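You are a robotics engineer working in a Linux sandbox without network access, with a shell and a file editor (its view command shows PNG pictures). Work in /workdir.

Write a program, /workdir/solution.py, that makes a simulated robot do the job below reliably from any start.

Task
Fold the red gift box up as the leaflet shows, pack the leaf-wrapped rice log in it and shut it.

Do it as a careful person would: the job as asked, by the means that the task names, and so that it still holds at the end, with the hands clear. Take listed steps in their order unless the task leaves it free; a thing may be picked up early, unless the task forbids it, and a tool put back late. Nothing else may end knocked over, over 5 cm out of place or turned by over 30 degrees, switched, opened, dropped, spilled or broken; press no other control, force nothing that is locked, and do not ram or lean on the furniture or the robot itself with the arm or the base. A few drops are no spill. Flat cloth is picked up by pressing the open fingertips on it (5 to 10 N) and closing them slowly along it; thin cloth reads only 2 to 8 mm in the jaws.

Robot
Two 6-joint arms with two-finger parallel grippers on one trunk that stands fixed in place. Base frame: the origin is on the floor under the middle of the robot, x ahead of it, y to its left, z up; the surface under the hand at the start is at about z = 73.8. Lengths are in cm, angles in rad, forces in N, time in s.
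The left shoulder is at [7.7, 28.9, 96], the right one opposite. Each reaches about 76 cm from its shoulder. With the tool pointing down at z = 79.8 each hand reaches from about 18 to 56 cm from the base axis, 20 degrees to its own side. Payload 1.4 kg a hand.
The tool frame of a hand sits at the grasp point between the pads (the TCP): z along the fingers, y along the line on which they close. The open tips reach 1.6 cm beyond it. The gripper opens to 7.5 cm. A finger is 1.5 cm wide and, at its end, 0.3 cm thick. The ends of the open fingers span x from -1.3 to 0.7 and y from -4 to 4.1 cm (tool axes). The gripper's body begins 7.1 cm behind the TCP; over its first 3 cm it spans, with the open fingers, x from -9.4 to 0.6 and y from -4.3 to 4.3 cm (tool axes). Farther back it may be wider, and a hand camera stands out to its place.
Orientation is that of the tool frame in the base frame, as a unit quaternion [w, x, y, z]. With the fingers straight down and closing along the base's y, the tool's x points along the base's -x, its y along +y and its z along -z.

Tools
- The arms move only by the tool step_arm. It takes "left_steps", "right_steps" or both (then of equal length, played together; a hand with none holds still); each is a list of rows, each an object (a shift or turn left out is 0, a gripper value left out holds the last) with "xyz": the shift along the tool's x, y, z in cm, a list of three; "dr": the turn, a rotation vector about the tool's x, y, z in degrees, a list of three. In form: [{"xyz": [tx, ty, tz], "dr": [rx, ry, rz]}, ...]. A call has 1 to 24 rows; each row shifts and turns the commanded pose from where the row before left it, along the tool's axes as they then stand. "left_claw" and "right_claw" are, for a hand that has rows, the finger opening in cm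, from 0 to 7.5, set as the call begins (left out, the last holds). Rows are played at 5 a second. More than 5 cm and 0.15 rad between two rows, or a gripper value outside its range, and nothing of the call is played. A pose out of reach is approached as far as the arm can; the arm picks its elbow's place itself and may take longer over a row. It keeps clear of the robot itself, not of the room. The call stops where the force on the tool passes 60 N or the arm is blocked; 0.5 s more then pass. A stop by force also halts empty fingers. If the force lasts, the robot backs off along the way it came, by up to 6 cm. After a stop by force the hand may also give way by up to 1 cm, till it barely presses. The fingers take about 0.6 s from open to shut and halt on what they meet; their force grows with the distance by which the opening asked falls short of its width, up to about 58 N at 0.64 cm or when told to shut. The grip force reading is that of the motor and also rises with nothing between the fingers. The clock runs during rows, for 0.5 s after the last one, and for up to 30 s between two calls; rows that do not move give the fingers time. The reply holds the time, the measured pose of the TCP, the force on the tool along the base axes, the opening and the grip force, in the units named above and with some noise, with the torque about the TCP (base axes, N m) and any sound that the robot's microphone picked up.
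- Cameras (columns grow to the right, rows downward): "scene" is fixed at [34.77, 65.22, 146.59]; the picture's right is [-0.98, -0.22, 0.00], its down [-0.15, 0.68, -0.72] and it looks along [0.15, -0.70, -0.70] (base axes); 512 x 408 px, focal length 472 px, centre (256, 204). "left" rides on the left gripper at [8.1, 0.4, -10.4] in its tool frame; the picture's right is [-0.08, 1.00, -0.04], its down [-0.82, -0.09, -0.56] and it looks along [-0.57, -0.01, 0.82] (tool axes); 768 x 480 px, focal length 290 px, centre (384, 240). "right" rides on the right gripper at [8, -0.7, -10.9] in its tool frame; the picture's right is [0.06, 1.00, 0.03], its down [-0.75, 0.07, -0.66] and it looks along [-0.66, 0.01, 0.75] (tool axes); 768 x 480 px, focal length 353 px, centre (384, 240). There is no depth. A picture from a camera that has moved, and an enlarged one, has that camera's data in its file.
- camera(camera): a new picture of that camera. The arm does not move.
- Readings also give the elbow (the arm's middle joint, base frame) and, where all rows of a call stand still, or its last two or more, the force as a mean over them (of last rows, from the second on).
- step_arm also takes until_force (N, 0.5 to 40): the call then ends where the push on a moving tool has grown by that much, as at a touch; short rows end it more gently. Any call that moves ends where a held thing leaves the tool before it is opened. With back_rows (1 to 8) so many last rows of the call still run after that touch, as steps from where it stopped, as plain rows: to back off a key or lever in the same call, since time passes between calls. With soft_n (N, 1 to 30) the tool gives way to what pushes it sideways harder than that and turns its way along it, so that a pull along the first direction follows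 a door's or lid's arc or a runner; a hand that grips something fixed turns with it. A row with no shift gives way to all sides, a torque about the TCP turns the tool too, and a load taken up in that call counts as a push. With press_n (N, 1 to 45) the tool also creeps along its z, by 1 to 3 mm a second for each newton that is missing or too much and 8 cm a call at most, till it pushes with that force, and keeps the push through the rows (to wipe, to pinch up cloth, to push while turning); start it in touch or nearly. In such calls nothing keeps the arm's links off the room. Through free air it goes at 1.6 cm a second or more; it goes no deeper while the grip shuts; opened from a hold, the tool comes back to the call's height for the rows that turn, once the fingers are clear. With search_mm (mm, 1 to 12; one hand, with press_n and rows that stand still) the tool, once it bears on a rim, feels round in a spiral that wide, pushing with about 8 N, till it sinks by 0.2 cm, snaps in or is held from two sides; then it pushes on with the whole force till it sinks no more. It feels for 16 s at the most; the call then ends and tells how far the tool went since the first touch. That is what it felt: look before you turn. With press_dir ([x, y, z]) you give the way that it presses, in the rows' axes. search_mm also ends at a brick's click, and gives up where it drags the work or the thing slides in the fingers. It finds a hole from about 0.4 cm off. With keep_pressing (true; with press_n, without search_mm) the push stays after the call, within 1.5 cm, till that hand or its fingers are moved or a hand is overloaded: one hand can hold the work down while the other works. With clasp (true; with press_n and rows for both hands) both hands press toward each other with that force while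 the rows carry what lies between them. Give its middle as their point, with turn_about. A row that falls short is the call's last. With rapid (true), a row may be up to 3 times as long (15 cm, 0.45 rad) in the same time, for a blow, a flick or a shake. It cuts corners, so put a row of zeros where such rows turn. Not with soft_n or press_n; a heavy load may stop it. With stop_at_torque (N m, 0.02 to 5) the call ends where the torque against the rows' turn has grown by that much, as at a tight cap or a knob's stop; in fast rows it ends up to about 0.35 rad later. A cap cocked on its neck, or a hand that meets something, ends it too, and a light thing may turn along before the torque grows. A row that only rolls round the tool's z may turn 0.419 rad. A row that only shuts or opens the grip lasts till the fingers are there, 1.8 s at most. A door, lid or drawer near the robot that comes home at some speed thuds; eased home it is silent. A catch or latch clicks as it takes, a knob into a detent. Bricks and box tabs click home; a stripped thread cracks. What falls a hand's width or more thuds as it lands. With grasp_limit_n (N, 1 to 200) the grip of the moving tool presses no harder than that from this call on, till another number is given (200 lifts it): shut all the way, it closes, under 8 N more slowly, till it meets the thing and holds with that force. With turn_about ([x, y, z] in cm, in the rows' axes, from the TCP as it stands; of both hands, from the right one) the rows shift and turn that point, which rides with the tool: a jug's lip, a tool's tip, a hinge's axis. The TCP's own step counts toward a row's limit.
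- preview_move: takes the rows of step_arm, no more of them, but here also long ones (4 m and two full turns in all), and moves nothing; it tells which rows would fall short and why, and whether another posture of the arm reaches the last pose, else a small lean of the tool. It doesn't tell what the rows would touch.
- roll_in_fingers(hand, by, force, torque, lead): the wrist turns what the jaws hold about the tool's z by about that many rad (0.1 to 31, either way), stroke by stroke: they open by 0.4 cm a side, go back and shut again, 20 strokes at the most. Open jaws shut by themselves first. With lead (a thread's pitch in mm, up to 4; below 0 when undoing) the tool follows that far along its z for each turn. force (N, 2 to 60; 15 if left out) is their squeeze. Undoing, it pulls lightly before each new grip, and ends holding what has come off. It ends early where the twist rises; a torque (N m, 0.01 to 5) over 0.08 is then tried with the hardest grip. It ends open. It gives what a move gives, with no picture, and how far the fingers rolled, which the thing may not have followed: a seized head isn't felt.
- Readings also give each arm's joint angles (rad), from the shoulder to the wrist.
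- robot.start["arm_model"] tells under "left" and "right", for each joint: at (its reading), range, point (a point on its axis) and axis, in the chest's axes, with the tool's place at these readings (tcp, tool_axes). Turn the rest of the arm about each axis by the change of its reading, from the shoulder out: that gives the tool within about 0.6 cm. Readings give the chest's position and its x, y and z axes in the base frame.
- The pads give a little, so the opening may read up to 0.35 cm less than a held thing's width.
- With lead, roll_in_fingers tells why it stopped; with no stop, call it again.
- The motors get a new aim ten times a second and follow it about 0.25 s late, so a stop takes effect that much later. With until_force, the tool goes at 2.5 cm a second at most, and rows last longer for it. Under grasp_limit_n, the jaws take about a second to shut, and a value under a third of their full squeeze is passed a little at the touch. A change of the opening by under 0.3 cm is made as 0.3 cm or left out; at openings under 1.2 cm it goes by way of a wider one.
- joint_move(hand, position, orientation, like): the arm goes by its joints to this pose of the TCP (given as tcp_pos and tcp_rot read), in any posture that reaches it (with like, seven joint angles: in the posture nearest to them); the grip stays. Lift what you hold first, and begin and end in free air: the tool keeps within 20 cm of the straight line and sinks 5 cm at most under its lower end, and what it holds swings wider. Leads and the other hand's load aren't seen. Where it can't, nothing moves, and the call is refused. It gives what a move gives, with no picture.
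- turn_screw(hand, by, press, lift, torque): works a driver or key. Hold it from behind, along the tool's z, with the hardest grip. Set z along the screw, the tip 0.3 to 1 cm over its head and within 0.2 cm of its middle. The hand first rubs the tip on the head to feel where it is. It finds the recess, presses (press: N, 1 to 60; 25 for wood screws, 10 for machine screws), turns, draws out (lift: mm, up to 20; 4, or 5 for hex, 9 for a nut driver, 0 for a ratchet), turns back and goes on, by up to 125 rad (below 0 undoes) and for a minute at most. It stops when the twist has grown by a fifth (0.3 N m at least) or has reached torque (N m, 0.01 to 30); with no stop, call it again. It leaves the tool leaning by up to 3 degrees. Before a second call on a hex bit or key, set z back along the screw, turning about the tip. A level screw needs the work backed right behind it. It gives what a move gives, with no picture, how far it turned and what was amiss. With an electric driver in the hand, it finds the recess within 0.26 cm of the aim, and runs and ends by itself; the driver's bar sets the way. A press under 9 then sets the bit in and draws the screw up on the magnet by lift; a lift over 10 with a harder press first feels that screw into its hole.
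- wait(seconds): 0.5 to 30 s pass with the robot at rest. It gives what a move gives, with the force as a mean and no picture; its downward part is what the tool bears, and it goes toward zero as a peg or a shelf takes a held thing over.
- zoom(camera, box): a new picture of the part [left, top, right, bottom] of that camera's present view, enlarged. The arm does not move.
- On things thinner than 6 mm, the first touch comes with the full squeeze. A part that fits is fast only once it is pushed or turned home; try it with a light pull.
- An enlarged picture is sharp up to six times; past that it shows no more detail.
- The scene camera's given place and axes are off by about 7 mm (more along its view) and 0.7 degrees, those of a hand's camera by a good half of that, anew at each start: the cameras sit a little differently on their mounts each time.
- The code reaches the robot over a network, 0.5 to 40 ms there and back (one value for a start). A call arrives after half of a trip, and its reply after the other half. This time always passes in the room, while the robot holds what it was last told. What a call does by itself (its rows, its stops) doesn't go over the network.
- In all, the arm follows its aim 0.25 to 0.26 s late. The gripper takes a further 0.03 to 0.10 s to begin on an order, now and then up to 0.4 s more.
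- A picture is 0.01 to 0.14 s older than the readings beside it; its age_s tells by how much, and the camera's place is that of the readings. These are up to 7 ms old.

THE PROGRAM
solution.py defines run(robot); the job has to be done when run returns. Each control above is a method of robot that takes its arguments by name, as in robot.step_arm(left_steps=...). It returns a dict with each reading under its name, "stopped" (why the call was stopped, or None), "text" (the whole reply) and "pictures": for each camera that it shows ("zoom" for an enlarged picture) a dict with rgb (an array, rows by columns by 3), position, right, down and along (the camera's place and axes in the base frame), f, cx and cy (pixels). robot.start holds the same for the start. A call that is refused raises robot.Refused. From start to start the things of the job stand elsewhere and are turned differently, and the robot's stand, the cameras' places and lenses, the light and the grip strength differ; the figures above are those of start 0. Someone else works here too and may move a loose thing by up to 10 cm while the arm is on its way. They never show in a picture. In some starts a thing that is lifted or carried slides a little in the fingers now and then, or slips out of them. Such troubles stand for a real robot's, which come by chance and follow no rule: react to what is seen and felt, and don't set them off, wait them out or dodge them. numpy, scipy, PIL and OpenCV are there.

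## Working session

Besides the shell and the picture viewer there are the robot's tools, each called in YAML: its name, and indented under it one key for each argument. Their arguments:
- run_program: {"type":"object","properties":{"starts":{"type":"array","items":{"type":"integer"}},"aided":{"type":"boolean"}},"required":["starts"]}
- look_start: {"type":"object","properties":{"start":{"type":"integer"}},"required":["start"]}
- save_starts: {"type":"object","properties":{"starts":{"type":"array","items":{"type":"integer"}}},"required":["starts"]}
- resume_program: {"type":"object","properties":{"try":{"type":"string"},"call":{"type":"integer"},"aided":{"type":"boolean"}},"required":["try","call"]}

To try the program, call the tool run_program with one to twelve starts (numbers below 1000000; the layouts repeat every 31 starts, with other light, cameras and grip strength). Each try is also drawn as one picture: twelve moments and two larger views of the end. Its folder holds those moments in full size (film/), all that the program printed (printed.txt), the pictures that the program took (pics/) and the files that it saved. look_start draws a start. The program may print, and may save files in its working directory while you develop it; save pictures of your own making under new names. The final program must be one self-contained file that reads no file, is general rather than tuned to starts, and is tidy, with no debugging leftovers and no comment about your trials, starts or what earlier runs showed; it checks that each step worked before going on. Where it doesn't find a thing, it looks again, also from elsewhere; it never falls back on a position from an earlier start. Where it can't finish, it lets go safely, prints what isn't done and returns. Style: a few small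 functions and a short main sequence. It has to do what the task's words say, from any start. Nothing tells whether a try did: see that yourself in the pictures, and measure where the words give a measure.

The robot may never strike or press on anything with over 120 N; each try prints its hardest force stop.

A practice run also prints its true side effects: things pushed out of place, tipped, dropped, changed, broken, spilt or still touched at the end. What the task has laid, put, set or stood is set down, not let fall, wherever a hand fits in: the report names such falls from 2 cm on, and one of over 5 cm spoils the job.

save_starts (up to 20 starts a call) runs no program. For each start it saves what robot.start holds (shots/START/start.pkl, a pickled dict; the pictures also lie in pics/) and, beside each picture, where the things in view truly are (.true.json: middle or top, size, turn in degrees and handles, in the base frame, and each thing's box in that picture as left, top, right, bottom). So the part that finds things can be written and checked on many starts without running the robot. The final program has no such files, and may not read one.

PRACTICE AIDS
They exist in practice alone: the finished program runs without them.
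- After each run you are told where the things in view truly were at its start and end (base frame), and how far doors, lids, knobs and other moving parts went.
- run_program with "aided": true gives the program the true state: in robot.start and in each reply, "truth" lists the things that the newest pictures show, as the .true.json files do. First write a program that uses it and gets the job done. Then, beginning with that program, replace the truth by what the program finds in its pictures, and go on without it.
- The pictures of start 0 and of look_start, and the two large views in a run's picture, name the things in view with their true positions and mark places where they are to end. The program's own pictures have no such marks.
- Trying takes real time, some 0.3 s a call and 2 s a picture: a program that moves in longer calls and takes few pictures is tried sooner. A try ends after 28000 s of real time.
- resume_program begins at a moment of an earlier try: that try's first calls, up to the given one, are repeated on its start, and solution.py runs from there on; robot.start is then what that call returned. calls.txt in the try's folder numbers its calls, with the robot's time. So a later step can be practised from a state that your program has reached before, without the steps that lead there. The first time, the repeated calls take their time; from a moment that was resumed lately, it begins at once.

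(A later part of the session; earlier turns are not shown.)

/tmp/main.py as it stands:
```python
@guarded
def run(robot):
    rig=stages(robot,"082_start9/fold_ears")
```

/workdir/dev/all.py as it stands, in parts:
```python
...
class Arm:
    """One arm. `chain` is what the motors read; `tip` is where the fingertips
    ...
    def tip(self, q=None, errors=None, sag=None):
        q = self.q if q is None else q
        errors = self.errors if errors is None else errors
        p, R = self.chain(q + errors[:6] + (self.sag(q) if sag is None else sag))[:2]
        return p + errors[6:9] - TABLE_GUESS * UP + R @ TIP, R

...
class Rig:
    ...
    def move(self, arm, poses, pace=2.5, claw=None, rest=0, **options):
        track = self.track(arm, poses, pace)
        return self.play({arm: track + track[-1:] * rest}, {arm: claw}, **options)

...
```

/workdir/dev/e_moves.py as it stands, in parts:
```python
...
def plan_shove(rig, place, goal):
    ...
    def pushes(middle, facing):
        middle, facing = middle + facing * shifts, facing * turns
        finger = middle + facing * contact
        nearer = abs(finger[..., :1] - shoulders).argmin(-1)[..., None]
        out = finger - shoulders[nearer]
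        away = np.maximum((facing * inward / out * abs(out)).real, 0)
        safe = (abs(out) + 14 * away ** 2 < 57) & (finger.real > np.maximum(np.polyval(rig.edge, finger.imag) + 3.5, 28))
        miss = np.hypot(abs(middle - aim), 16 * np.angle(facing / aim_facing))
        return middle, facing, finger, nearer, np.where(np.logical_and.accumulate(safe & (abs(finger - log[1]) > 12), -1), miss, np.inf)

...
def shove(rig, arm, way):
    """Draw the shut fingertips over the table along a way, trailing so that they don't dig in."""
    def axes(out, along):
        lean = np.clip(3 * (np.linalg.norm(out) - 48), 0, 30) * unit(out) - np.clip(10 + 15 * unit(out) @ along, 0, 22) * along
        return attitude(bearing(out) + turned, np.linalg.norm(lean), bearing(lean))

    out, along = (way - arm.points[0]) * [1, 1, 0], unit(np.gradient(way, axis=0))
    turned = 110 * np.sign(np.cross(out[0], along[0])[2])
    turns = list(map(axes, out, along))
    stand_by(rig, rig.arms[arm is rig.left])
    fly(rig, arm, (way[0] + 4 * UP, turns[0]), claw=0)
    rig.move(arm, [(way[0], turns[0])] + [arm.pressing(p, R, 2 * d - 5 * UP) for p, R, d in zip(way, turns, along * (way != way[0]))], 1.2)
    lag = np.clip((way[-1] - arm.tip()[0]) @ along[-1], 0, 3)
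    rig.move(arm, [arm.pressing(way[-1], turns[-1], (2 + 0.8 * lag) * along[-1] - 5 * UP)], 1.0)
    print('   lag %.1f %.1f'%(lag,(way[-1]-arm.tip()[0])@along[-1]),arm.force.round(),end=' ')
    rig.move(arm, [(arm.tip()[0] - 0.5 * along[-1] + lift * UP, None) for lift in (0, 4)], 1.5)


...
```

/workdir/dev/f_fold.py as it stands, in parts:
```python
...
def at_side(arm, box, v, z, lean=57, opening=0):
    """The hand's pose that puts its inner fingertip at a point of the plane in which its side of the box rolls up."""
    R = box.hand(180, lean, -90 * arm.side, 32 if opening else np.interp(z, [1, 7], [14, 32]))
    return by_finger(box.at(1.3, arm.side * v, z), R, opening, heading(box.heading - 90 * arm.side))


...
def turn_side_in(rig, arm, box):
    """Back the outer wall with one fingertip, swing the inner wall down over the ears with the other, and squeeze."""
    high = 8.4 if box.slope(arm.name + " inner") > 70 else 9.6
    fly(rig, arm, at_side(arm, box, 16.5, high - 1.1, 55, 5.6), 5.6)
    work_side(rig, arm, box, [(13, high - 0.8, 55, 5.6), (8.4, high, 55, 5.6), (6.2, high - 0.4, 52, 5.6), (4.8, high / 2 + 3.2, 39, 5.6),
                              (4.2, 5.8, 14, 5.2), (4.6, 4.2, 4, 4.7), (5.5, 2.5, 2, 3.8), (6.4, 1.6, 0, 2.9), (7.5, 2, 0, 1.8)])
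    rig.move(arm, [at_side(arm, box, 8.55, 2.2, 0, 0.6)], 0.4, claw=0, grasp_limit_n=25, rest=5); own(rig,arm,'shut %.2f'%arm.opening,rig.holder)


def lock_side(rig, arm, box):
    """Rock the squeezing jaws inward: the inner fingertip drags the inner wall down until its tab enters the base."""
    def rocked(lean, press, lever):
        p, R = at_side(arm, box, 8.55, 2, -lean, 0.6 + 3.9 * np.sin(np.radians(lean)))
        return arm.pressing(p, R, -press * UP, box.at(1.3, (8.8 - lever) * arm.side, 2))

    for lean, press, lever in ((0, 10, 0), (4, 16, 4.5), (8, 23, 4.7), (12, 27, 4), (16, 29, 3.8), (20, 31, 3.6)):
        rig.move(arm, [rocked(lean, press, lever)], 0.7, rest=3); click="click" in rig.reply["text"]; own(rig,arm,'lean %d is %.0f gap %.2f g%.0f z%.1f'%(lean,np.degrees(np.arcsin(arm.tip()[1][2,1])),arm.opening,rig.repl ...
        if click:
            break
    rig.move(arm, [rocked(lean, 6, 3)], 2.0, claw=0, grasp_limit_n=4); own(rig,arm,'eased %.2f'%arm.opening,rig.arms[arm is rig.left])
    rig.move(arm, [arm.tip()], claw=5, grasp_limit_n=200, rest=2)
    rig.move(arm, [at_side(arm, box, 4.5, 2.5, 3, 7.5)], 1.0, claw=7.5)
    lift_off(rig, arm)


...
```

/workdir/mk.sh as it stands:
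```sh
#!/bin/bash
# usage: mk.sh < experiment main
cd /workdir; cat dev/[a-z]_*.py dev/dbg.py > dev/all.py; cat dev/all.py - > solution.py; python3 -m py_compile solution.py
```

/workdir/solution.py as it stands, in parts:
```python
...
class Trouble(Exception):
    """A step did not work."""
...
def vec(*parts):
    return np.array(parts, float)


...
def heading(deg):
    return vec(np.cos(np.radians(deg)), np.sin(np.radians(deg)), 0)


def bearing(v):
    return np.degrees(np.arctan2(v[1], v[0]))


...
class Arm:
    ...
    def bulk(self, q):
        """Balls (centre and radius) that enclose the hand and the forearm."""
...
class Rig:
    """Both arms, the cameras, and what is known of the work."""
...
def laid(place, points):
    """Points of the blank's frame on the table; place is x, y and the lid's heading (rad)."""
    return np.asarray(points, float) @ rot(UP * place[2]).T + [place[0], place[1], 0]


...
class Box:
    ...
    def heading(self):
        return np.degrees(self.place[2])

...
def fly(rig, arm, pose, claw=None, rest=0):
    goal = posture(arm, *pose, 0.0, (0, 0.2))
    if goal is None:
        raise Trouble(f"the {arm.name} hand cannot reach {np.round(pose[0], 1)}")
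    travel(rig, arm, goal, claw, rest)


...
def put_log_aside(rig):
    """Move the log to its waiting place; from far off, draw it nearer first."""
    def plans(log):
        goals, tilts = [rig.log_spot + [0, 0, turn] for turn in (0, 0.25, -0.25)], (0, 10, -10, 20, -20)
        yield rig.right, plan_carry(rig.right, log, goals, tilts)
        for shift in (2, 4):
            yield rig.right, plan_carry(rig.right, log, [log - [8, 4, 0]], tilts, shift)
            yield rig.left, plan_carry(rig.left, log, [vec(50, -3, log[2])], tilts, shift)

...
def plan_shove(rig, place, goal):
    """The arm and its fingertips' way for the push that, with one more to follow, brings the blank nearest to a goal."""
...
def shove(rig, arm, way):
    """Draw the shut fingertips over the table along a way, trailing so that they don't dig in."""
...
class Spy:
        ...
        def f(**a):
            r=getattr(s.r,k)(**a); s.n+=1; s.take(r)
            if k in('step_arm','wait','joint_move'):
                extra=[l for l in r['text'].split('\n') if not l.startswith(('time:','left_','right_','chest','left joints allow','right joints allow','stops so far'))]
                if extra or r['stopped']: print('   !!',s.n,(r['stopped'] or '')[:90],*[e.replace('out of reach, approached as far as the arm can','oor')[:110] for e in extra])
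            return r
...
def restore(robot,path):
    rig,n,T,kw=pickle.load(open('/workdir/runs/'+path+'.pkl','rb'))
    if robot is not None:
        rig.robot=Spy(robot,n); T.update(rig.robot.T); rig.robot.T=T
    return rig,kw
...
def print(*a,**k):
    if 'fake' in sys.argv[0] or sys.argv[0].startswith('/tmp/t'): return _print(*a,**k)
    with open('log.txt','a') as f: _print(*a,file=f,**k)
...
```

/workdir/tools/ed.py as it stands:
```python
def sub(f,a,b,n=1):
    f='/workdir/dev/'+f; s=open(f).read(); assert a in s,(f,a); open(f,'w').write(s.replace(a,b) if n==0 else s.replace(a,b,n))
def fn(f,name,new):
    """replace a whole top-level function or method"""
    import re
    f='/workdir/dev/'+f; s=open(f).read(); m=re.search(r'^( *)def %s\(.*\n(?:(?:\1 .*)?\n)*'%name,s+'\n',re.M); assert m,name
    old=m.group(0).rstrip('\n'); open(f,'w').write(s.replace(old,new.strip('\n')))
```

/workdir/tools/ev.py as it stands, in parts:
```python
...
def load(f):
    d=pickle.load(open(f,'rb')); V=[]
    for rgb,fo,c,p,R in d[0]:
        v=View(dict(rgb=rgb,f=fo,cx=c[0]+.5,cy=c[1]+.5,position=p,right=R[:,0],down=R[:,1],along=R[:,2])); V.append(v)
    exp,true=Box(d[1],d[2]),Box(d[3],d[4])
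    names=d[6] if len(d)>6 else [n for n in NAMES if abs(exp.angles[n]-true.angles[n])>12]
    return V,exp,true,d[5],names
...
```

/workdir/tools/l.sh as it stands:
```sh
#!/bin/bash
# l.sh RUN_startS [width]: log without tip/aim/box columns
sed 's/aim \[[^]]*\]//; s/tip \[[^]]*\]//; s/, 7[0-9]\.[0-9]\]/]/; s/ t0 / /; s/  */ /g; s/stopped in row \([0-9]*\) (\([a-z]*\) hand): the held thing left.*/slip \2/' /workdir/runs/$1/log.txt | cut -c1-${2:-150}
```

resume_program:
  try: "082_start9"
  call: 450
  aided: true

```text
start 9: the program ran to its end; ended at 1373 s after 331 calls; force stops 0; side effects: none; picture: runs/087_start9/film.png
truly, at the start (base frame, cm): red gift box middle [34.0, 15.9, 75.0], turned -149.0 degrees; leaf-wrapped rice log middle [39.8, -15.7, 77.1], turned 148.0 degrees; red gift box inside top [34.2, 15.6, 75.1], turned -149.0 degrees; filter chamber middle [34.9, -42.4, 77.5], turned -50.0 degrees; red gift box front wall middle [29.9, 22.7, 75.0], turned to -0.0 degrees (shut 90.0, open 0.0); red gift box left front ear middle [39.4, 28.3, 75.0], turned to -0.0 degrees (shut 90.0, open 0.0); red gift box left outer wall middle [44.2, 22.1, 75.0], turned to -0.0 degrees (shut 90.0, open 0.0); red gift box back wall middle [38.1, 9.1, 75.0], turned to -0.1 degrees (shut 90.0, open 0.0); glass with sweet milk middle [29.9, -57.3, 78.9], turned -107.0 degrees; red gift box left wall top middle [46.8, 23.7, 75.0], turned to -0.0 degrees (shut 90.0, open 0.0); red gift box right front ear middle [20.5, 16.8, 75.0], turned to -0.0 degrees (shut 90.0, open 0.0); red gift box right outer wall middle [23.8, 9.7, 75.0], turned to -0.0 degrees (shut 90.0, open 0.0); red gift box left back ear middle [47.5, 15.0, 75.1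], turned to -0.0 degrees (shut 90.0, open 0.0); red gift box left inner wall middle [49.4, 25.3, 75.0], turned to -0.0 degrees (shut 90.0, open 0.0); red gift box right back ear middle [28.6, 3.5, 75.0], turned to -0.0 degrees (shut 90.0, open 0.0); red gift box right wall top middle [21.1, 8.1, 75.0], turned to -0.0 degrees (shut 90.0, open 0.0)
truly, at the end (base frame, cm): red gift box middle [40.9, 3.1, 75.0], turned -89.0 degrees; red gift box left wall top middle [40.7, 12.0, 80.7], turned to 87.6 degrees (shut 90.0, open 0.0); red gift box left outer wall middle [40.7, 12.2, 77.9], turned to 89.5 degrees (shut 90.0, open 0.0); red gift box left lid wing middle [40.7, 11.2, 78.4], turned to 93.5 degrees (shut 90.0, open 0.0); red gift box left inner wall middle [40.7, 11.7, 78.0], turned to 91.6 degrees (shut 90.0, open 0.0); filter chamber middle [34.9, -42.4, 77.5], turned -50.0 degrees; red gift box right wall top middle [41.1, -5.7, 80.7], turned to 93.0 degrees (shut 90.0, open 0.0); red gift box right outer wall middle [41.1, -6.0, 77.9], turned to 89.5 degrees (shut 90.0, open 0.0); red gift box right lid wing middle [41.0, -4.9, 78.4], turned to 95.6 degrees (shut 90.0, open 0.0); red gift box right inner wall middle [41.1, -5.5, 77.9], turned to 86.3 degrees (shut 90.0, open 0.0); red gift box lid middle [40.9, 3.1, 80.5], turned to 91.2 degrees (shut 90.0, open 0.0); red gift box front wall middle [35.7, 3.0, 77.8], turned to 89.2 degrees (shut 90.0, open 0.0); red gift box tuck flap middle [35.9, 3.0, 77.8], turned to 88.4 degrees (shut 90.0, open 0.0); red gift box back wall middle [45.9, 3.2, 77.9], turned to 91.3 degrees (shut 90.0, open 0.0); glass with sweet milk middle [29.9, -57.3, 78.9], turned -107.0 degrees; filter plate middle [50.2, -50.9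, 75.9], turned -88.0 degrees
truly, parts that move: red gift box front wall turns from 90 (shut) to 0 (open) degrees: -0 at the start, -0 to 92.2 on the way, 89.2 at the end; red gift box left front ear turns from 90 (shut) to 0 (open) degrees: -0 at the start, -0 to 98.3 on the way, 89.5 at the end; red gift box left outer wall turns from 90 (shut) to 0 (open) degrees: -0 at the start, -0 to 90.5 on the way, 89.5 at the end; red gift box back wall turns from 90 (shut) to 0 (open) degrees: -0.1 at the start, -0.1 to 92.2 on the way, 91.3 at the end; red gift box left wall top turns from 90 (shut) to 0 (open) degrees: -0 at the start, -0 to 91.7 on the way, 87.6 at the end; red gift box right front ear turns from 90 (shut) to 0 (open) degrees: -0 at the start, -0 to 93.7 on the way, 89.7 at the end; red gift box right outer wall turns from 90 (shut) to 0 (open) degrees: -0 at the start, -0 to 90.5 on the way, 89.5 at the end; red gift box left back ear turns from 90 (shut) to 0 (open) degrees: -0 at the start, -0 to 92.1 on the way, 89.5 at the end
```

```bash
cd /workdir; tools/l.sh 087_start9 | grep -v '^#[0-9]* (' | tail -n +9 | head -100
```

```text
#507 shut 0.55 F [ 1. -1. -2.] box [42.8, 3.0] 3 t1 eBR=93 tL=55 iL=125
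#512 lean 0 is 0 gap 0.55 g24 z1.8 F [-2. 0. 13.] box [42.3, 3.1] 2 iL=124
#514 lean 4 is 4 gap 0.63 g29 z1.7 F [-1. 0. 18.] box [42.4, 3.2] 2 tL=58 iL=122
#516 lean 8 is 8 gap 0.89 g24 z1.4 F [-1. 1. 24.] box [42.4, 3.2] 2 tL=66 iL=115
#518 lean 12 is 11 gap 1.15 g25 z1.0 F [-1. 2. 25.] box [42.4, 3.2] 2 tL=75 iL=105
#520 lean 16 is 14 gap 1.37 g29 z1.0 F [ 2. 2. 27.] box [42.4, 3.2] 2 F=89 tL=84 iL=97
#522 lean 20 is 19 gap 1.78 g27 z0.9 F [-0. 2. 29.] box [42.4, 3.2] 2 tL=85 iL=96
#524 eased 2.11 F [-2. 2. 1.] box [41.8, 3.2] 1 tL=84
#531 survey [43.3 1. ] 0 {tuck?:12>22 iL:179>185} box [42.4, 1.2] 1 F=88? B=82? tL=74 iL=106
 !! 533 heard: click
#534 rim [-0.52 0.12 -0.17] F [-0. 1. 25.] box [42.4, 1.2] 1 B=88 eFL=89 eBL=89 tL=92 iL=89
SAVED roll_left call 536
#543 survey [43.1 1.2] 0 {} box [42.5, 1.4] 1 eFL=90 eBL=90 tL=91 iL=90
#547 up F [-2. -2. 1.] box [42.4, 1.5] 0 F=89 oR=86 tR=7 iR=32
#552 survey [43.1 1.4] 0 {} box [42.4, 1.5] 0 oR=44 iR=20?
#573 shut 0.55 F [2. 2. 0.] box [42.5, 1.9] 1 tR=55 iR=125
#578 lean 0 is -0 gap 0.55 g25 z1.8 F [ 0. -2. 11.] box [42.5, 1.8] 1 eBL=89 tL=89
#580 lean 4 is -4 gap 0.63 g29 z1.7 F [-0. -2. 16.] box [42.5, 1.8] 1 tR=58 iR=122
#582 lean 8 is -8 gap 0.85 g29 z1.5 F [-1. -2. 23.] box [42.5, 1.8] 2 tR=64 iR=116
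#584 lean 12 is -11 gap 1.04 g28 z1.0 F [-2. -4. 24.] box [42.6, 1.9] 1 tR=72 iR=109
#586 lean 16 is -15 gap 1.33 g29 z1.0 F [ 1. -2. 26.] box [42.6, 1.9] 1 tR=82 iR=99
#588 lean 20 is -19 gap 1.66 g24 z0.9 F [ 1. -3. 27.] box [42.6, 1.9] 1 iR=98
#590 eased 2.07 F [ 3. 4. -1.] box [42.0, 1.9] 2 tR=80 iR=100
#597 survey [43.7 2.4] 2 {tuck?:12>20} box [42.8, 2.6] 2 eFR=89 eBR=89? oR=52 tR=42 iR=73
#604 survey [43.4 2.8] 2 {eBR:89>80} box [42.8, 2.9] 3 eBL=90 iL=91
#625 shut 0.55 F [ 2. 3. -0.] box [42.8, 3.2] 3 eFR=90 eBR=90 oR=90 tR=66 iR=114
#630 lean 0 is -0 gap 0.55 g26 z1.8 F [-0. 0. 11.] box [42.8, 3.2] 3 F=88 eFL=89? eBL=89 tL=88 iL=92 tR=65 iR=115
#632 lean 4 is -4 gap 0.63 g29 z1.7 F [-1. -1. 17.] box [42.8, 3.1] 3 tR=68 iR=112
#634 lean 8 is -8 gap 0.85 g27 z1.4 F [-2. -3. 23.] box [42.8, 3.1] 3 tR=75 iR=105
#636 lean 12 is -12 gap 1.11 g28 z1.0 F [-1. -4. 25.] box [42.8, 3.1] 3 tR=86 iR=95
 !! 637 heard: click
#638 lean 16 is -14 gap 1.33 g26 z0.9 F [-0. -4. 27.] box [42.8, 3.1] 3 tR=92 iR=89
#640 eased 1.70 F [-6. -7. 2.] box [42.2, 3.1] 5 t1 F=89 lid=-24 tR=94 iR=87
#647 survey [43.4 4.3] 5 {oR?:90>94 iR?:179>185} box [42.5, 4.5] 5 B=89? tR=92
#650 rim [-0.23 0.15 -0.39] F [ 0. -0. 23.] box [42.5, 4.5] 5 tR=94 iR=86
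SAVED roll_right call 652
#662 over 4.40 F [-1. -2. -2.] box [42.5, 4.5] 5 tR=93
#664 down 4.40 F [0. 0. 2.] box [43.1, 5.0] 5 
#670 survey [44.1 4.9] 5 {} box [43.1, 5.0] 5 
SAVED pack call 671
#681 survey [42.1 3.1] 1 {tuck:12>19} box [41.2, 3.3] 1 F=90
#688 tuck F [ 4. -2. 3.] box [41.5, 3.2] 2 B=91 lid=-2 tuck=104
#697 survey [42.5 3. ] 2 {} box [41.5, 3.2] 2 lid=-12 tuck=58 eFL=90?
#711 wing 1.04 F [-3. 0. 0.] box [41.5, 3.1] 3 lid=-5 tuck=65 eBL=90 wL=162
#720 survey [42.5 2.8] 3 {} box [41.4, 3.0] 3 lid=-11 tuck=58 wL=94
#734 wing 1.04 F [-5. -2. 0.] box [41.0, 3.2] 4 t1 lid=-6 tuck=66 wR=164
#743 survey [41.9 3. ] 4 {} box [41.0, 3.2] 4 lid=-9 tuck=58 wR=96
SAVED fold_flaps call 743
#748 survey [41.6 2.8] 4 {iR:179>186} box [41.0, 3.2] 4 
#751 [-0.13 0.12 -0.21] 3.1 F [ 9. -6. 2.] box [41.0, 3.2] 4 lid=-8 tuck=60
#753 [ 0. -0.11 -0.07] 3.2 F [ 5. -3. 2.] box [41.0, 3.2] 4 lid=6 tuck=69
#755 [ 0.16 -0.07 -0.01] 3.3 F [ 2. -1. 2.] box [41.0, 3.2] 4 lid=18 tuck=82
#757 [ 0.32 -0.15 -0.1 ] 3.5 F [ 1. -2. 4.] box [41.0, 3.2] 4 lid=30 tuck=92
#759 [0.37 0.08 0.08] 3.6 F [-2. 2. 3.] box [41.4, 3.1] 5 lid=40 tuck=102
#761 [0.37 0.08 0.29] 3.4 F [ 2. -4. 2.] box [41.4, 3.1] 5 lid=64 tuck=112
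#763 [-0.1 0.07 0.15] 3.4 F [-2. 0. 3.] box [41.6, 3.2] 5 B=90 lid=74 tuck=110 eBL=89
#765 [-0.7 0.13 -0.25] 3.8 F [-3. 2. 1.] box [41.6, 3.2] 5 F=89 lid=72 tuck=102 eBL=90?
#767 [-1.1 0.13 -0.64] 4.4 F [ 3. -2. 0.] box [41.6, 3.2] 4 B=91 lid=71
#769 [-0.28 0.04 -0.07] 4.9 F [-6. 5. 1.] box [40.9, 3.1] 1 lid=83 tuck=96
#771 [-0.25 0.04 -0.17] 4.9 F [-3. 1. 2.] box [40.9, 3.1] 1 lid=91 tuck=88
#774 pressed F [-3. 0. 5.] box [40.9, 3.1] 1 
#781 survey [41.6 3. ] 1 {tuck:88>117 wL:94>104 oR:90>97 iR:179>187} box [40.9, 3.1] 1 
SAVED shut call 781
```

```bash
cd /workdir
mkdir -p bak/087; cp dev/*.py bak/087/; python3 - <<'E'
import sys; sys.path.insert(0,'tools')
from ed import *
sub('f_fold.py','grasp_limit_n=25, rest=5','grasp_limit_n=37, rest=5')
sub('f_fold.py','((0, 10, 0), (4, 16, 4.5), (8, 23, 4.7), (12, 27, 4), (16, 29, 3.8), (20, 31, 3.6))','((0, 12, 0), (4, 18, 6), (8, 24, 6.3), (12, 28, 5.7), (16, 30, 5.3), (20, 32, 5))')
sub('f_fold.py','''    rig.move(arm, [arm.tip()], claw=5, grasp_limit_n=200, rest=2)
''','''    rig.move(arm, [arm.tip()], claw=arm.opening + 1, grasp_limit_n=200, rest=1)
''')
sub('f_fold.py','''    rig.move(arm, [at_side(arm, box, 4.5, 2.5, 3, 7.5)], 1.0, claw=7.5)''','''    rig.move(arm, [at_side(arm, box, 4.8, 2.8, 3, 7.5)], 0.4, claw=7.5)''')
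E
cat dev/b_flat.py | sed -n 14,220p; cat dev/d_things.py; cat tools/sweep.py
```

```text
def redness(colours):
    return (colours[..., 0] - colours[..., 1]) / (colours[..., 0] + colours[..., 1] + 20)


def laid(place, points):
    """Points of the blank's frame on the table; place is x, y and the lid's heading (rad)."""
    return np.asarray(points, float) @ rot(UP * place[2]).T + [place[0], place[1], 0]


def outline_samples():
    """Points along the blank's outline, with the outward direction at each."""
    points, normals = [], []
    for a, b in zip(np.array(OUTLINE), np.array(OUTLINE[1:])):
        count, (du, dv) = int(np.linalg.norm(b - a) / 0.6), unit(b - a)
        for i, side in itertools.product(range(count), (1, -1)):
            u, v = a + (b - a) * (i + 0.5) / count
            points.append((u, side * v, 0))
            normals.append((-dv, side * du, 0))
    return np.array(points), np.array(normals)


def table_map(view, height=0.0, cell=0.5):
    """The picture spread over the table, with the place of each cell."""
    x, y = np.meshgrid(np.arange(-5, 100, cell), np.arange(-55, 70, cell), indexing="ij")
    cells = np.stack([x, y, np.full_like(x, height)], -1)
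    return view.colours(view.project(cells)), cells


def card_evidence(view):
    """For each cell of the table's map: 1 where it looks like card, -1 like table, 0 like neither."""
    colours, cells = table_map(view)
    red = np.nan_to_num(redness(colours))
    coloured = np.nan_to_num(np.ptp(colours, axis=-1) / (colours.max(-1) + 10)) > 0.17
    near = coloured & (abs(cells[..., 0] - 50) < 20) & (abs(cells[..., 1] - 5) < 45)
    if near.sum() < 200:
        return 0 * red
    table, card = np.percentile(red[near], [25, 93])
    return np.clip((red - 0.4 * table - 0.6 * card) * 5 / (card - table + 1e-3), -1, 1) * coloured


def search_blank(*views):
    """Place of the flat blank that best matches the pictures, and how well (0 to 1)."""
    evidence = np.clip(sum(map(card_evidence, views)), -1, 1).astype(np.float32)
    cells = table_map(views[0])[1]
    corners = np.array([(u, v, 0) for u, v in OUTLINE] + [(u, -v, 0) for u, v in OUTLINE[::-1]])
    best = np.zeros(3), 0.0
    for turn in np.radians(np.arange(0, 360, 3)):
        shape = np.zeros((121, 121), np.uint8)
        cv2.fillPoly(shape, [np.round(laid((0, 0, turn), corners)[:, 1::-1] * 2 + 60).astype(np.int32)], 1)
        pattern = 2.0 * shape - cv2.dilate(shape, np.ones((9, 9), np.uint8))
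        _, score, _, (j, i) = cv2.minMaxLoc(cv2.matchTemplate(evidence, pattern.astype(np.float32), cv2.TM_CCORR))
        if score / abs(pattern).sum() > best[1]:
            best = vec(*cells[i + 60, j + 60, :2], turn), score / abs(pattern).sum()
    return best


def trace_outline(view, place, pose_of, spread, ranges):
    """Fit the unknowns of `pose_of` (a camera pose) to the blank's edges in a picture.
    Returns them and the edges that agree: points, their pixels and the normals there."""
    points, outward = outline_samples()
    points, outward = laid(place, points), outward @ rot(UP * place[2]).T
    points[:, 2] = np.where(((view.p - points) * outward).sum(1) > 0, 0.02, CARD - 0.02)
    x = np.zeros(len(spread))
    for span in ranges:
        pose = pose_of(x)
        pixels = view.project(points, pose)
        normals = unit(view.project(points + 0.1 * np.cross(UP, outward), pose) - pixels)[:, ::-1] * [-1, 1]
        steps = np.arange(-span - 3, span + 3.1, 0.5)
        colours = view.colours(pixels[:, None] + normals[:, None] * steps[:, None])
        red = redness(colours)
        drop = np.nan_to_num(red[:, 4:-8] - red[:, 8:-4]) * (red[:, :-12] > 0.22)
        drop *= colours[:, 12:, 0] > 0.45 * colours[:, :-12, 0]
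        seen = drop.max(1) > 0.05
        found = (pixels + normals * steps[6:-6][drop.argmax(1), None])[seen]

        def misses(x):
            return np.r_[((view.project(points[seen], pose_of(x)) - found) * normals[seen]).sum(1), x / spread]

        x = least_squares(misses, x, loss="cauchy", f_scale=max(0.7, span / 6), x_scale=spread, max_nfev=20).x
    good = abs(misses(x)[:len(found)]) < 1.2
    return x, (points[seen][good], found[good], normals[seen][good])


def refine_blank(view, place, ranges=(8, 5, 3)):
    """The blank's place by its edges, and the number of edge points that agree."""
    centre = vec(place[0], place[1], 0)

    def pose_of(x):
        back = rot(-UP * x[2])
        return centre + back @ (view.p - centre - [x[0], x[1], 0]), back @ view.R

    x, edges = trace_outline(view, place, pose_of, vec(3, 3, 0.1), ranges)
    return place + x, len(edges[0])


def sight(view, place, ranges):
    """A camera's true pose by the flat blank at a known place, and the edges that gave it."""
    def pose_of(x):
        return view.p + x[:3], rot(x[3:]) @ view.R

    x, edges = trace_outline(view, place, pose_of, vec(1.5, 1.5, 1.5, 0.08, 0.08, 0.08), ranges)
    return pose_of(x), edges


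# ------------------------------------------------------------- calibration

ERROR_SPREAD = np.r_[[0.04] * 6, [2.0] * 3, [0.7] * 3, [0.006] * 3]


def find_fingertips(arm, view):
    """Corners of the two fingertips in the tool's frame, with their pixels, where they show against the card."""
    found = []
    for side in (-1, 1):
        corner = vec(0.6, side * (arm.opening / 2 + 0.12), 0)
        u, v = np.round(view.project(corner, arm.eye_in_tool(arm.errors))).astype(int) - 40
        patch = view.rgb[v:v + 80, u:u + 80].astype(np.float32)
        vivid = cv2.resize(patch[..., 0] - patch[..., 1], None, fx=4, fy=4, interpolation=cv2.INTER_CUBIC)
        if redness(patch[:4]).min() < 0.2:
            continue
        _, labels, stats, _ = cv2.connectedComponentsWithStats((vivid < 0.52 * np.median(vivid[:16])).astype(np.uint8))
        if len(stats) > 1:
            rows, columns = np.nonzero(labels == 1 + stats[1:, cv2.CC_STAT_AREA].argmax())
            top = columns[rows <= rows.min() + 6]
            if rows.min() > 16 and rows.max() == 319 and np.ptp(top) < 48:
                found.append((corner, vec(u + top.mean() / 4 - 0.375, v + rows.min() / 4 - 0.25)))
    return found


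def solve_errors(arm):
    """Joint offsets, the arm's stand and the camera's seat, from all its sightings of the blank."""
    def misses(errors):
        parts = [errors / ERROR_SPREAD]
        for view, sag, (points, pixels, normals), tips in arm.sightings:
            parts.append(((view.project(points, arm.eye(view.q, errors, sag)) - pixels) * normals).sum(1) / 3)
            parts += [(view.project(corner, arm.eye_in_tool(errors)) - pixel) * 1.5 for corner, pixel in tips]
        return np.concatenate(parts)

    fit = least_squares(misses, arm.errors, loss="soft_l1", x_scale=ERROR_SPREAD, max_nfev=25)
    arm.errors = fit.x
    for view, *_ in arm.sightings:
        view.p, view.R = arm.eye(view.q)
    return 3 * np.median(abs(fit.fun))


def viewpoints(rig, arm, place, count):
    """Postures, as different as can be, from which the hand's camera sees the blank."""
    middle, found = laid(place, (4, 0, 0)), []
    for short in (0, 7, 14, 21):
        target = middle + short * unit((arm.points[0] - middle) * [1, 1, 0])
        for camera, lean, toward in itertools.product(range(0, 360, 30), (12, 35), range(0, 360, 60)):
            R = attitude(camera, lean, toward)
            along = R @ [-0.52, 0, 0.85]
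            p = target - 30 * along - R @ arm.eye_in_tool(arm.errors)[0]
            if along[2] < -0.65 and p[2] > 9.5 and p[0] < 54:
                q = arm.reach(p, R, arm.zero, 0.12, 0)
                if q is not None and 0.8 < q[2] < 2.5 and clearance(rig, arm, [q]) > 4:
                    found.append(q)
        if len(found) > 2 * count:
            break
    chosen = sorted(found, key=lambda q: np.linalg.norm(q - arm.q))[:1]
    while len(chosen) < min(count, len(found)):
        chosen.append(max(found, key=lambda q: min(np.linalg.norm((q - c) * [1, 1, 1, 1, 1.5, 0.5]) for c in chosen)))
    return sorted(chosen, key=lambda q: q[5])


def park(rig, *arms):
    rig.play({arm: arm.swing(arm.aim, vec(0, -0.3, 2.05, 1.38, 1.57, 0)) for arm in arms})


def spot_blank(rig):
    """The flat blank's place by the scene camera, with the enlarged picture that gave it."""
    for _ in range(3):
        place, score = search_blank(rig.overview())
        if score > 0.35:
            view = rig.overview(laid(place, outline_samples()[0]))
            return refine_blank(view, place, (14, 8, 5, 3))[0], view
    raise Trouble("the flat box is not in sight")


def calibrate(rig):
    """Use the flat blank as a target to learn where the cameras and fingertips truly are. Returns its place."""
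    park(rig, *rig.arms)
    place, view = spot_blank(rig)
    rig.scene.p, rig.scene.R = sight(view, place, (6, 4, 3))[0]
    for arm in rig.arms:
        for _ in range(3):
            arm.sightings, miss = [], np.inf
            for q in viewpoints(rig, arm, place, 7):
                rig.play({arm: arm.swing(arm.aim, q) + [q] * 3}, {arm: 7.5})
                view = rig.look(arm)
                edges = sight(view, place, (50, 35, 25, 16, 10, 6, 4, 3))[1]
                if len(edges[0]) > 60:
                    arm.sightings.append((view, arm.sag(view.q), edges, find_fingertips(arm, view)))
                    miss = solve_errors(arm)
            park(rig, arm)
            before, place = place, spot_blank(rig)[0]
            if len(arm.sightings) > 3 and miss < 1.2 and np.linalg.norm(laid(place, (20, 0, 0)) - laid(before, (20, 0, 0))) < 0.4:
                break
            arm.errors = np.zeros(15)
        else:
            raise Trouble(f"the {arm.name} hand could not be calibrated")
    shift = (rig.left.errors[6:9] + rig.right.errors[6:9]) * [0.5, 0.5, 0]
    for arm in rig.arms:
        arm.errors[6:9] -= shift
    for view in [rig.scene] + [sighting[0] for arm in rig.arms for sighting in arm.sightings]:
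        view.p = view.p - shift
    return place - shift

# ------------------------------------------------------ the log and the table

LOG_RADIUS, LOG_CORE = 2.25, 4.0


def yellowness(colours):
    return (colours[..., 1] - colours[..., 2]) / (colours[..., 1] + colours[..., 2] + 20)


def find_log(view, around=(52, -8), radius=36):
    """The log's place (x, y, heading of its axis in rad) and how well its shape shows (0 to 1), or None."""
    colours, cells = table_map(view, LOG_RADIUS)
    red, yellow = redness(colours), yellowness(colours)
    near = np.linalg.norm(cells[..., :2] - around[:2], axis=-1) < radius
    coloured = near & (red + yellow > 0.14)
    if coloured.sum() < 200:
        return None
    green = near & (red < min(np.percentile(red[coloured], 35) - 0.06, 0.07)) & (yellow > 0.13)
    green = cv2.morphologyEx(green.astype(np.uint8), cv2.MORPH_CLOSE, np.ones((5, 5), np.uint8))
    count, labels = cv2.connectedComponents(cv2.morphologyEx(green, cv2.MORPH_OPEN, np.ones((3, 3), np.uint8)))
    blobs = [labels == i for i in range(1, count) if 40 < (labels == i).sum() < 700]
    if not blobs:
        return None
    blob = max(blobs, key=lambda b: np.nansum(yellow[b] - 2 * red[b]))
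    middle = cells[blob].mean(0)
    close = np.linalg.norm(cells - middle, axis=-1) < 12
    rays, evidence = unit(cells[close] - view.p), np.where(blob, 1.0, -1.0 * coloured)[close]

    def cover(place):
        core = laid(place, [(u, 0, LOG_RADIUS) for u in np.linspace(-LOG_CORE, LOG_CORE, 9)]) - view.p
        gap = np.sqrt(abs((core ** 2).sum(1) - (rays @ core.T) ** 2).min(1))
        return np.clip(LOG_RADIUS + 0.5 - gap, 0, 1)

    first = max((vec(*middle[:2], turn) for turn in np.arange(0, np.pi, 0.15)), key=lambda p: cover(p) @ evidence)
    place = minimize(lambda p: -cover(p) @ evidence, first, method="Nelder-Mead",
                     options={"initial_simplex": first + np.eye(4, 3) * [1, 1, 0.15], "xatol": 0.01}).x
    return place, cover(place) @ (evidence > 0) / max(cover(place).sum(), 0.8 * blob.sum())


def bare_table(view, box):
    """Which cells of the table's map show bare table top."""
    colours = table_map(view, cell=1.0)[0]
    points, outward = outline_samples()
    rim = view.colours(view.project(laid(box.place, [points + 1.5 * outward])))[0]
    hue, rim = (np.stack([redness(c), yellowness(c)], -1) for c in (colours, rim))
    return (abs(hue - np.median(rim[rim.sum(1) > 0.12], axis=0)) < [0.04, 0.075]).all(-1)


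def find_room(views, box, log):
    """The table's near edge (x as a polynomial of y), where to fold the box (x, y), and where the log can wait meanwhile."""
    cells = table_map(views[0], cell=1.0)[1]
    free = sum(cv2.morphologyEx(bare_table(view, box).astype(np.uint8), cv2.MORPH_OPEN, np.ones((3, 3))) * weight
               for view, weight in zip(views, [3] + [1] * len(views))) >= 3
    free = free.astype(np.uint8)
    for points in (box.edges(), laid(log, mirrored([(-8, 4), (8, 4)]) @ np.eye(2, 3))):
        cv2.fillConvexPoly(free, cv2.convexHull(np.round((points - cells[0, 0])[:, 1::-1]).astype(np.int32)), 1)
    free = cv2.morphologyEx(free, cv2.MORPH_CLOSE, np.ones((3, 3)))
    y = np.arange(-25, 30)

    def step_at(line):
        rows = np.round(line[0] + line[1] * y - cells[0, 0, 0]).astype(int) + np.arange(-5, 5)[:, None]
        return (free[rows, y - int(cells[0, 0, 1])].mean(1) * np.sign(np.arange(-5, 5) + 0.5)).sum()

    edge, slope = max(itertools.product(range(14, 42), np.arange(-0.4, 0.41, 0.04)), key=step_at)
    centre = vec(np.interp(edge, [26, 38], [43, 47]), 3)
    clearance = cv2.distanceTransform(free, cv2.DIST_L2, 5)
    spots = [vec(*centre + (far * heading(way))[:2], np.radians(way + 90)) for far in (29, 31) for way in range(-60, -34, 5)]
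    return (slope, edge), centre, max(spots, key=lambda s: min(clearance[tuple((s[:2] - cells[0, 0, :2]).astype(int))], 9)
                                      - 0.1 * np.linalg.norm(s[:2] - centre - [19, -22]))
"""reachability of the steps over box places and arm errors"""
import os; os.environ['OMP_NUM_THREADS']=os.environ['OPENBLAS_NUM_THREADS']='1'
import sys,time,numpy as np,traceback,collections,itertools
A=sys.argv[1:]; sys.path.insert(0,'/workdir'); sys.argv=['fake']
import solution as S
G={}
def play(self,tracks,claws=None,**o):
    for arm,t in tracks.items():
        arm.aim=arm.q=t[-1]
        e=arm.errors; arm.errors=0*e
        b=np.concatenate([arm.bulk(q) for q in t[::2]+t[-1:]]); arm.errors=e
        g=(np.hypot(np.maximum(b[:,0]-17,0),np.maximum(b[:,2]-12,0))+np.minimum(0,np.maximum(b[:,0]-17,b[:,2]-12))-b[:,3]).min()
        n=[f.name for f in traceback.extract_stack() if f.name not in('move','track','fly','play','travel','grip')][-1]
        if g<2: G[n]=min(G.get(n,9),round(g,1))
        if (claws or {}).get(arm) is not None: arm.opening=claws[arm] if claws[arm] or o.get('grasp_limit_n') not in (4,7) else 4.5
    return True
S.Rig.play=play
S.shot=S.own=S.say=S.print=S.save=lambda *a,**k: None
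def survey(rig,*a,**k): S.expect(rig,*a,**k); S.stand_by(rig); return rig.box
S.survey=survey
def travel(rig,arm,goal,claw=None,rest=0): rig.play({arm:[goal]},{arm:claw})
S.travel=travel
def one(job):
    G.clear(); place,seed=job; rng=np.random.default_rng(seed)
    rig=S.restore(None,'075_start7/lay_ready')[0]
    for a in rig.arms: a.errors[:6]=rng.normal(size=6)*np.radians([1,1,1,2,2,2]); a.errors[6:9]=rng.normal(size=3)*0.8
    rig.box=S.Box((place[0],place[1],np.radians(place[2])))
    if place[2]>45: steps=S.raise_front,S.raise_back
    else:
        rig.box.angles.update(front=86,back=70,lid=-8,tuck=15); steps=S.lift_sides,S.fold_ears,S.roll_left,S.roll_right,S.fold_flaps,S.shut
    try:
        for st in steps: st(rig)
        if place[2]>45: S.turn_box(rig,rig.box,S.vec(43,3,0))
    except S.Trouble as e: return [f.name for f in traceback.extract_tb(e.__traceback__) if f.name not in('move','track','fly')][-1]
    return tuple(G.items())
if __name__=='__main__':
    import multiprocessing as mp
    P=eval(A[0]); n=int(A[1]) if len(A)>1 else 8; pool=mp.Pool(2)
    for p in P:
        R=pool.map(one,[(p,s) for s in range(n)]); g=collections.defaultdict(list)
        for r in R:
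            if isinstance(r,tuple): [g[k].append(float(v)) for k,v in r]
        print(p,dict(collections.Counter(r for r in R if isinstance(r,str))),{k:(min(v),max(v)) for k,v in g.items()},flush=True)
```

```bash
cd /workdir; cp /tmp/layouts.pkl tools/layouts.pkl; nproc; cat > tools/shovesim.py <<'E'
"""dry run of set_up's log carry and lay_ready's shoves over all layouts"""
import os; os.environ['OMP_NUM_THREADS']=os.environ['OPENBLAS_NUM_THREADS']='1'
import sys,pickle,numpy as np,traceback,time
A=sys.argv[1:]; sys.path.insert(0,'/workdir'); sys.argv=['fake']
import solution as S
L=pickle.load(open('/workdir/tools/layouts.pkl','rb')); G=[9]
def play(self,tracks,claws=None,**o):
    for arm,t in tracks.items():
        arm.aim=arm.q=t[-1]; e=arm.errors; arm.errors=0*e
        b=np.concatenate([arm.bulk(q) for q in t[::2]+t[-1:]]); arm.errors=e
        G[0]=min(G[0],(np.hypot(np.maximum(b[:,0]-17,0),np.maximum(b[:,2]-12,0))+np.minimum(0,np.maximum(b[:,0]-17,b[:,2]-12))-b[:,3]).min())
        if (claws or {}).get(arm) is not None: arm.opening=claws[arm]
    return True
S.Rig.play=play; S.shot=S.own=S.say=S.print=S.save=lambda *a,**k: None
S.travel=lambda rig,arm,goal,claw=None,rest=0: rig.play({arm:[goal]},{arm:claw})
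def one(job):
    n,seed=job; rng=np.random.default_rng(seed*100+n); G[0]=9
    rig=S.restore(None,'075_start7/lay_ready')[0]
    for a in rig.arms: a.errors[:6]=rng.normal(size=6)*np.radians([1,1,1,2,2,2]); a.errors[6:9]=rng.normal(size=3)*0.8
    rig.edge,place,log,rig.log_spot,rig.centre=L[n]; rig.centre=S.vec(np.interp(rig.edge[1],[26,38],[43,47]),3)
    out=[]
    state=[np.array(log)]; S.spot_log=lambda rig: state[0]
    def pick(rig,plans):
        arm,g=next((p for p in plans(state[0]) if p[1]),(None,None))
        if not g: raise S.Trouble('log out of reach %s'%state[0])
        S.fly(rig,arm,g[0]); T=g[1][1]@g[0][1].T; c=g[1][0]+T@(np.r_[state[0][:2],2.25]-g[0][0])
        state[0]=np.r_[c[:2],np.radians(S.bearing(T@S.heading(np.degrees(state[0][2]))))]; out.append('c'+arm.name[0]); return arm,g[1]
    S.pick_log=pick
    try:
        if 'nolog' not in A: S.put_log_aside(rig)
        rig.things={'log':np.c_[S.laid(rig.log_spot,[(u,0,2) for u in(-4,0,4)]),[3]*3]}
        goal=S.vec(rig.centre[0],6,np.radians(94)); place=np.array(place)+rng.normal(size=3)*[.7,.7,.01]
        for k in range(20):
            if np.linalg.norm(place[:2]-goal[:2])<1.8 and np.cos(place[2]-goal[2])>np.cos(0.07): break
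            arm,way=S.plan_shove(rig,place,goal); out.append(arm.name[0]); S.shove(rig,arm,way)
            new=S.vec(rig.pred[0].real,rig.pred[0].imag,np.radians(rig.pred[1])); place=new+rng.normal(size=3)*[1,1,.07]*(0.15+0.04*len(way))
        else: out.append('NOT DONE')
    except S.Trouble as e: out.append(' FAIL %s %s %s'%(e,[f.name for f in traceback.extract_tb(e.__traceback__)][1:],way[[0,-1],:2].round().tolist() if 'way' in dir() else ''))
    return '%d.%d %s %s'%(n,seed,''.join(out),'PLAT %.1f'%G[0] if G[0]<-0.5 else '')
if __name__=='__main__':
    import multiprocessing as mp
    R=mp.Pool(os.cpu_count()).map(one,[(n,s) for n in eval(A[0]) for s in range(int(A[1]))],1)
    print(' | '.join(r for r in R if 'FAIL' not in r)); print('\n'.join(r for r in R if 'FAIL' in r))
E
./mk.sh < /tmp/main.py; time python3 tools/shovesim.py "range(31)" 2
```

```text
2
2.0 crlrll  | 3.0 crlll  | 3.1 crlll  | 4.0 crlllllll  | 4.1 crllllr  | 6.0 crlrrll  | 7.0 crlll  | 7.1 crlrlrl  | 8.0 crrlrr  | 8.1 crrll  | 9.0 crllllrl  | 9.1 crlllll  | 11.0 crllrll  | 11.1 crlll  | 12.0 crll  | 13.0 crlll  | 14.0 crrl  | 14.1 crrl  | 15.0 crlllr  | 15.1 crlll  | 16.0 crlrl  | 16.1 crll  | 17.1 crrlrrl  | 18.0 crrl  | 18.1 crrl  | 19.0 crlllrllrlrl  | 20.1 crlllll  | 21.0 crlrrlrl  | 22.0 crrrlrlr  | 22.1 crrrlrll  | 23.0 crrlll  | 23.1 crrllll  | 24.1 crllrl  | 25.0 crlrlrll  | 25.1 crlrlrrllrll  | 26.0 crlrll  | 26.1 crlrlr  | 27.0 crrrlrll  | 28.0 crlll  | 28.1 crllr  | 29.0 crrl  | 29.1 crrr  | 30.0 crllr  | 30.1 crll 
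0.0 crlr FAIL the right hand cannot reach [ 48.7 -22.1   0. ] ['shove', 'move', 'track'] [[43.0, -25.0], [57.0, -15.0]] 
0.1 crlr FAIL the right hand cannot reach [45.3 -3.2  0. ] ['shove', 'move', 'track'] [[35.0, -19.0], [46.0, -1.0]] 
1.0 crllr FAIL the right hand cannot reach [43.   0.7  0. ] ['shove', 'move', 'track'] [[35.0, -15.0], [43.0, 2.0]] 
1.1 crllr FAIL the right hand cannot reach [43.9 -2.7  0. ] ['shove', 'move', 'track'] [[38.0, -16.0], [45.0, 1.0]] 
2.1 crlrlr FAIL the right hand cannot reach [49.4 -8.2  0. ] ['shove', 'move', 'track'] [[45.0, -14.0], [52.0, -4.0]] 
5.0 crllr FAIL the right hand cannot reach [ 48.6 -11.8   0. ] ['shove', 'move', 'track'] [[33.0, -23.0], [51.0, -9.0]] 
5.1 crlr FAIL the right hand cannot reach [43.7 -2.1  0. ] ['shove', 'move', 'track'] [[33.0, -15.0], [44.0, -1.0]] 
6.1 crlrlr FAIL the right hand cannot reach [48.6 -7.   0. ] ['shove', 'move', 'track'] [[39.0, -20.0], [49.0, -5.0]] 
10.0 crlr FAIL the right hand cannot reach [46.5 -6.4  0. ] ['shove', 'move', 'track'] [[37.0, -17.0], [49.0, -3.0]] 
10.1 crlr FAIL the right hand cannot reach [43.7 -3.   0. ] ['shove', 'move', 'track'] [[35.0, -14.0], [45.0, -0.0]] 
12.1 crlr FAIL the right hand cannot reach [48. -7.  0.] ['shove', 'move', 'track'] [[48.0, -9.0], [49.0, -5.0]] 
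13.1 crlllr FAIL the right hand cannot reach [50.2 -6.1  0. ] ['shove', 'move', 'track'] [[50.0, -8.0], [51.0, -4.0]] 
17.0 crlr FAIL the right hand cannot reach [ 49.8 -13.    0. ] ['shove', 'move', 'track'] [[35.0, -19.0], [50.0, -13.0]] 
19.1 crr FAIL the right hand cannot reach [ 50.3 -12.1   0. ] ['shove', 'move', 'track'] [[48.0, -17.0], [53.0, -6.0]] 
20.0 crlllr FAIL the right hand cannot reach [48.8 -9.4  0. ] ['shove', 'move', 'track'] [[45.0, -15.0], [51.0, -6.0]] 
21.1 crcrllr FAIL the right hand cannot reach [ 49.3 -10.9   0. ] ['shove', 'move', 'track'] [[42.0, -23.0], [52.0, -5.0]] 
24.0 crlr FAIL the right hand cannot reach [47.9 -8.7  0. ] ['shove', 'move', 'track'] [[47.0, -11.0], [50.0, -6.0]] 
27.1 crrlrlrlr FAIL the right hand cannot reach [48.8 -5.7  0. ] ['shove', 'move', 'track'] [[49.0, -8.0], [49.0, -4.0]] 
real	0m52.706s
user	1m38.008s
sys	0m4.204s
```

```bash
cd /workdir; cat > /tmp/t2.py <<'E'
import sys; sys.path.insert(0,'/workdir/tools'); sys.argv=['x','nolog']
import shovesim as M; S=M.S; np=S.np
old=S.Arm.reach
def reach(self,p,R,seed,*a,**k):
    q=old(self,p,R,seed,*a,**k)
    if q is None and sys._getframe(1).f_code.co_name=='track': print(self.name,p,seed,S.bearing(R[:,0]).round(),R[:,2])
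    return q
S.Arm.reach=reach
for j in ((0,0),(1,0),(12,1),(17,0)): print(M.one(j)[:60])
print(S.restore(None,'075_start7/lay_ready')[0].right.limits.T, S.restore(None,'075_start7/lay_ready')[0].right.points[0])
E
python3 /tmp/t2.py
```

```text
right [ 48.7  -22.11   0.  ] [0.18 1.29 0.7  1.47 1.72 1.29] 121.0 [-0.32 -0.2  -0.93]
0.0 lr FAIL the right hand cannot reach [ 48.7 -22.1   0. ] 
right [43.01  0.69  0.  ] [0.68 1.26 0.7  1.29 1.76 1.26] 150.0 [-0.12 -0.35 -0.93]
1.0 llr FAIL the right hand cannot reach [43.   0.7  0. ] ['
right [48.01 -7.01  0.  ] [0.49 1.28 0.7  1.26 1.82 1.3 ] 140.0 [-0.14 -0.34 -0.93]
12.1 lr FAIL the right hand cannot reach [48. -7.  0.] ['sho
right [ 49.78 -12.96   0.  ] [0.3  1.31 0.7  1.34 1.6  1.16] 131.0 [-0.31 -0.2  -0.93]
17.0 lr FAIL the right hand cannot reach [ 49.8 -13.    0. ]
[[-2.58 -1.54  0.03 -1.54  0.03 -2.06]
 [ 3.02  2.06  3.05  1.54  3.11  2.06]] [  6.02 -30.    91.9 ]
```

```bash
cd /workdir; python3 - <<'E'
import sys; sys.path.insert(0,'tools')
from ed import *
sub('e_moves.py','abs(out) + 14 * away ** 2 < 57','abs(out) + 13.5 * away ** 1.5 < 56.5')
sub('e_moves.py','np.linalg.norm(out) - 48), 0, 30)','np.linalg.norm(out) - 46), 0, 30)')
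sub('e_moves.py','turned = 110 *','turned = 92 *')
E
./mk.sh < /tmp/main.py; time python3 tools/shovesim.py "range(31)" 4 | tr -s ' '
```

```text
0.0 crlrrll | 0.1 crllrr | 0.2 crlrrlll | 0.3 crlrrl | 1.0 crllrll | 1.1 crllrlr | 1.2 crllrl | 1.3 crllr | 2.0 crlrllll | 2.1 crlrlr | 2.2 crlrlrr | 2.3 crllrlrrl | 3.0 crllll | 3.1 crlll | 3.2 crlr | 3.3 crllr | 4.0 crlllllll | 4.1 crllllr | 4.2 crllllll | 4.3 crlllll | 5.0 crllrrlr | 5.1 crlrrl | 5.2 crllrrl | 5.3 crllrrl | 6.0 crlrrl | 6.1 crlrlrlr | 6.2 crlrlrl | 6.3 crlrlr | 7.0 crllll | 7.1 crlrlrl | 7.2 crcrlrllrrlrlrlrlrrrrrlrNOT DONE | 7.3 crllrrl | 8.0 crrlrr | 8.1 crrlr | 8.2 crlrrl | 8.3 crlrrl | 9.0 crllllrl | 9.1 crlllll | 9.2 crlllrllll | 9.3 crllllll | 10.0 crlrlr | 10.1 crlrl | 10.2 crlrll | 10.3 crlrrl | 11.0 crlrrlr | 11.1 crlll | 11.2 crllrl | 11.3 crlrlr | 12.0 crll | 12.1 crlr | 12.2 crll | 12.3 crcrll | 13.0 crlrll | 13.1 crlllrlll | 13.2 crllll | 13.3 crlll | 14.0 crrl | 14.1 crrl | 14.2 crrl | 14.3 crrll | 15.0 crlll | 15.1 crlll | 15.2 crlllrlrr | 15.3 crlll | 16.0 crlrl | 16.1 crll | 16.2 crlr | 16.3 crll | 17.1 crrlrrlr | 17.2 crlrlrll | 17.3 crlrlrl | 18.0 crrl | 18.1 crrl | 18.2 crrl | 18.3 crrl | 19.0 crllrlrlrllrlllr | 19.1 crlrrlr | 19.2 crlllrrrlrrrlrlrllrl | 19.3 crllrlrlrll | 20.0 crlllrl | 20.1 crlllll | 20.2 crllllr | 20.3 crllll | 21.0 crlrrlrl | 21.1 crcrllrlrlrlrlrrrrrrlrrrNOT DONE | 21.2 crcrlrrllrlrlrlrrlr | 21.3 crcrlrrrlrlrll | 22.0 crrrlrlrl | 22.1 crrrlrr | 22.2 crrrlrrl | 22.3 crrrlrrl | 23.0 crrlll | 23.1 crrllrllr | 23.2 crlrll | 23.3 crlrrlr | 24.0 crlrll | 24.1 crllrl | 24.2 crllrl | 24.3 crlllrlr | 25.0 crlrlrll | 25.1 crlrlrr | 25.2 crlrlrlr | 25.3 crlrlrlll | 26.0 crlrll | 26.1 crlrlr | 26.2 crlr | 26.3 crlrrlr | 27.0 crrrlrll | 27.1 crrrrlrlr | 27.2 crrlrlr | 27.3 crrrlrlrlrlr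 | 28.0 crllrl | 28.1 crllr | 28.2 crll | 28.3 crll | 29.0 crrl | 29.1 crrrl | 29.2 crrl | 29.3 crrlr PLAT -2.9 | 30.0 crllr | 30.1 crll | 30.2 crll | 30.3 crl 
17.0 crlr FAIL the right hand cannot reach [ 47.2 -12.5 0. ] ['shove', 'move', 'track'] [[34.0, -17.0], [47.0, -13.0]] 
real	1m59.433s
user	3m43.306s
sys	0m10.404s
```

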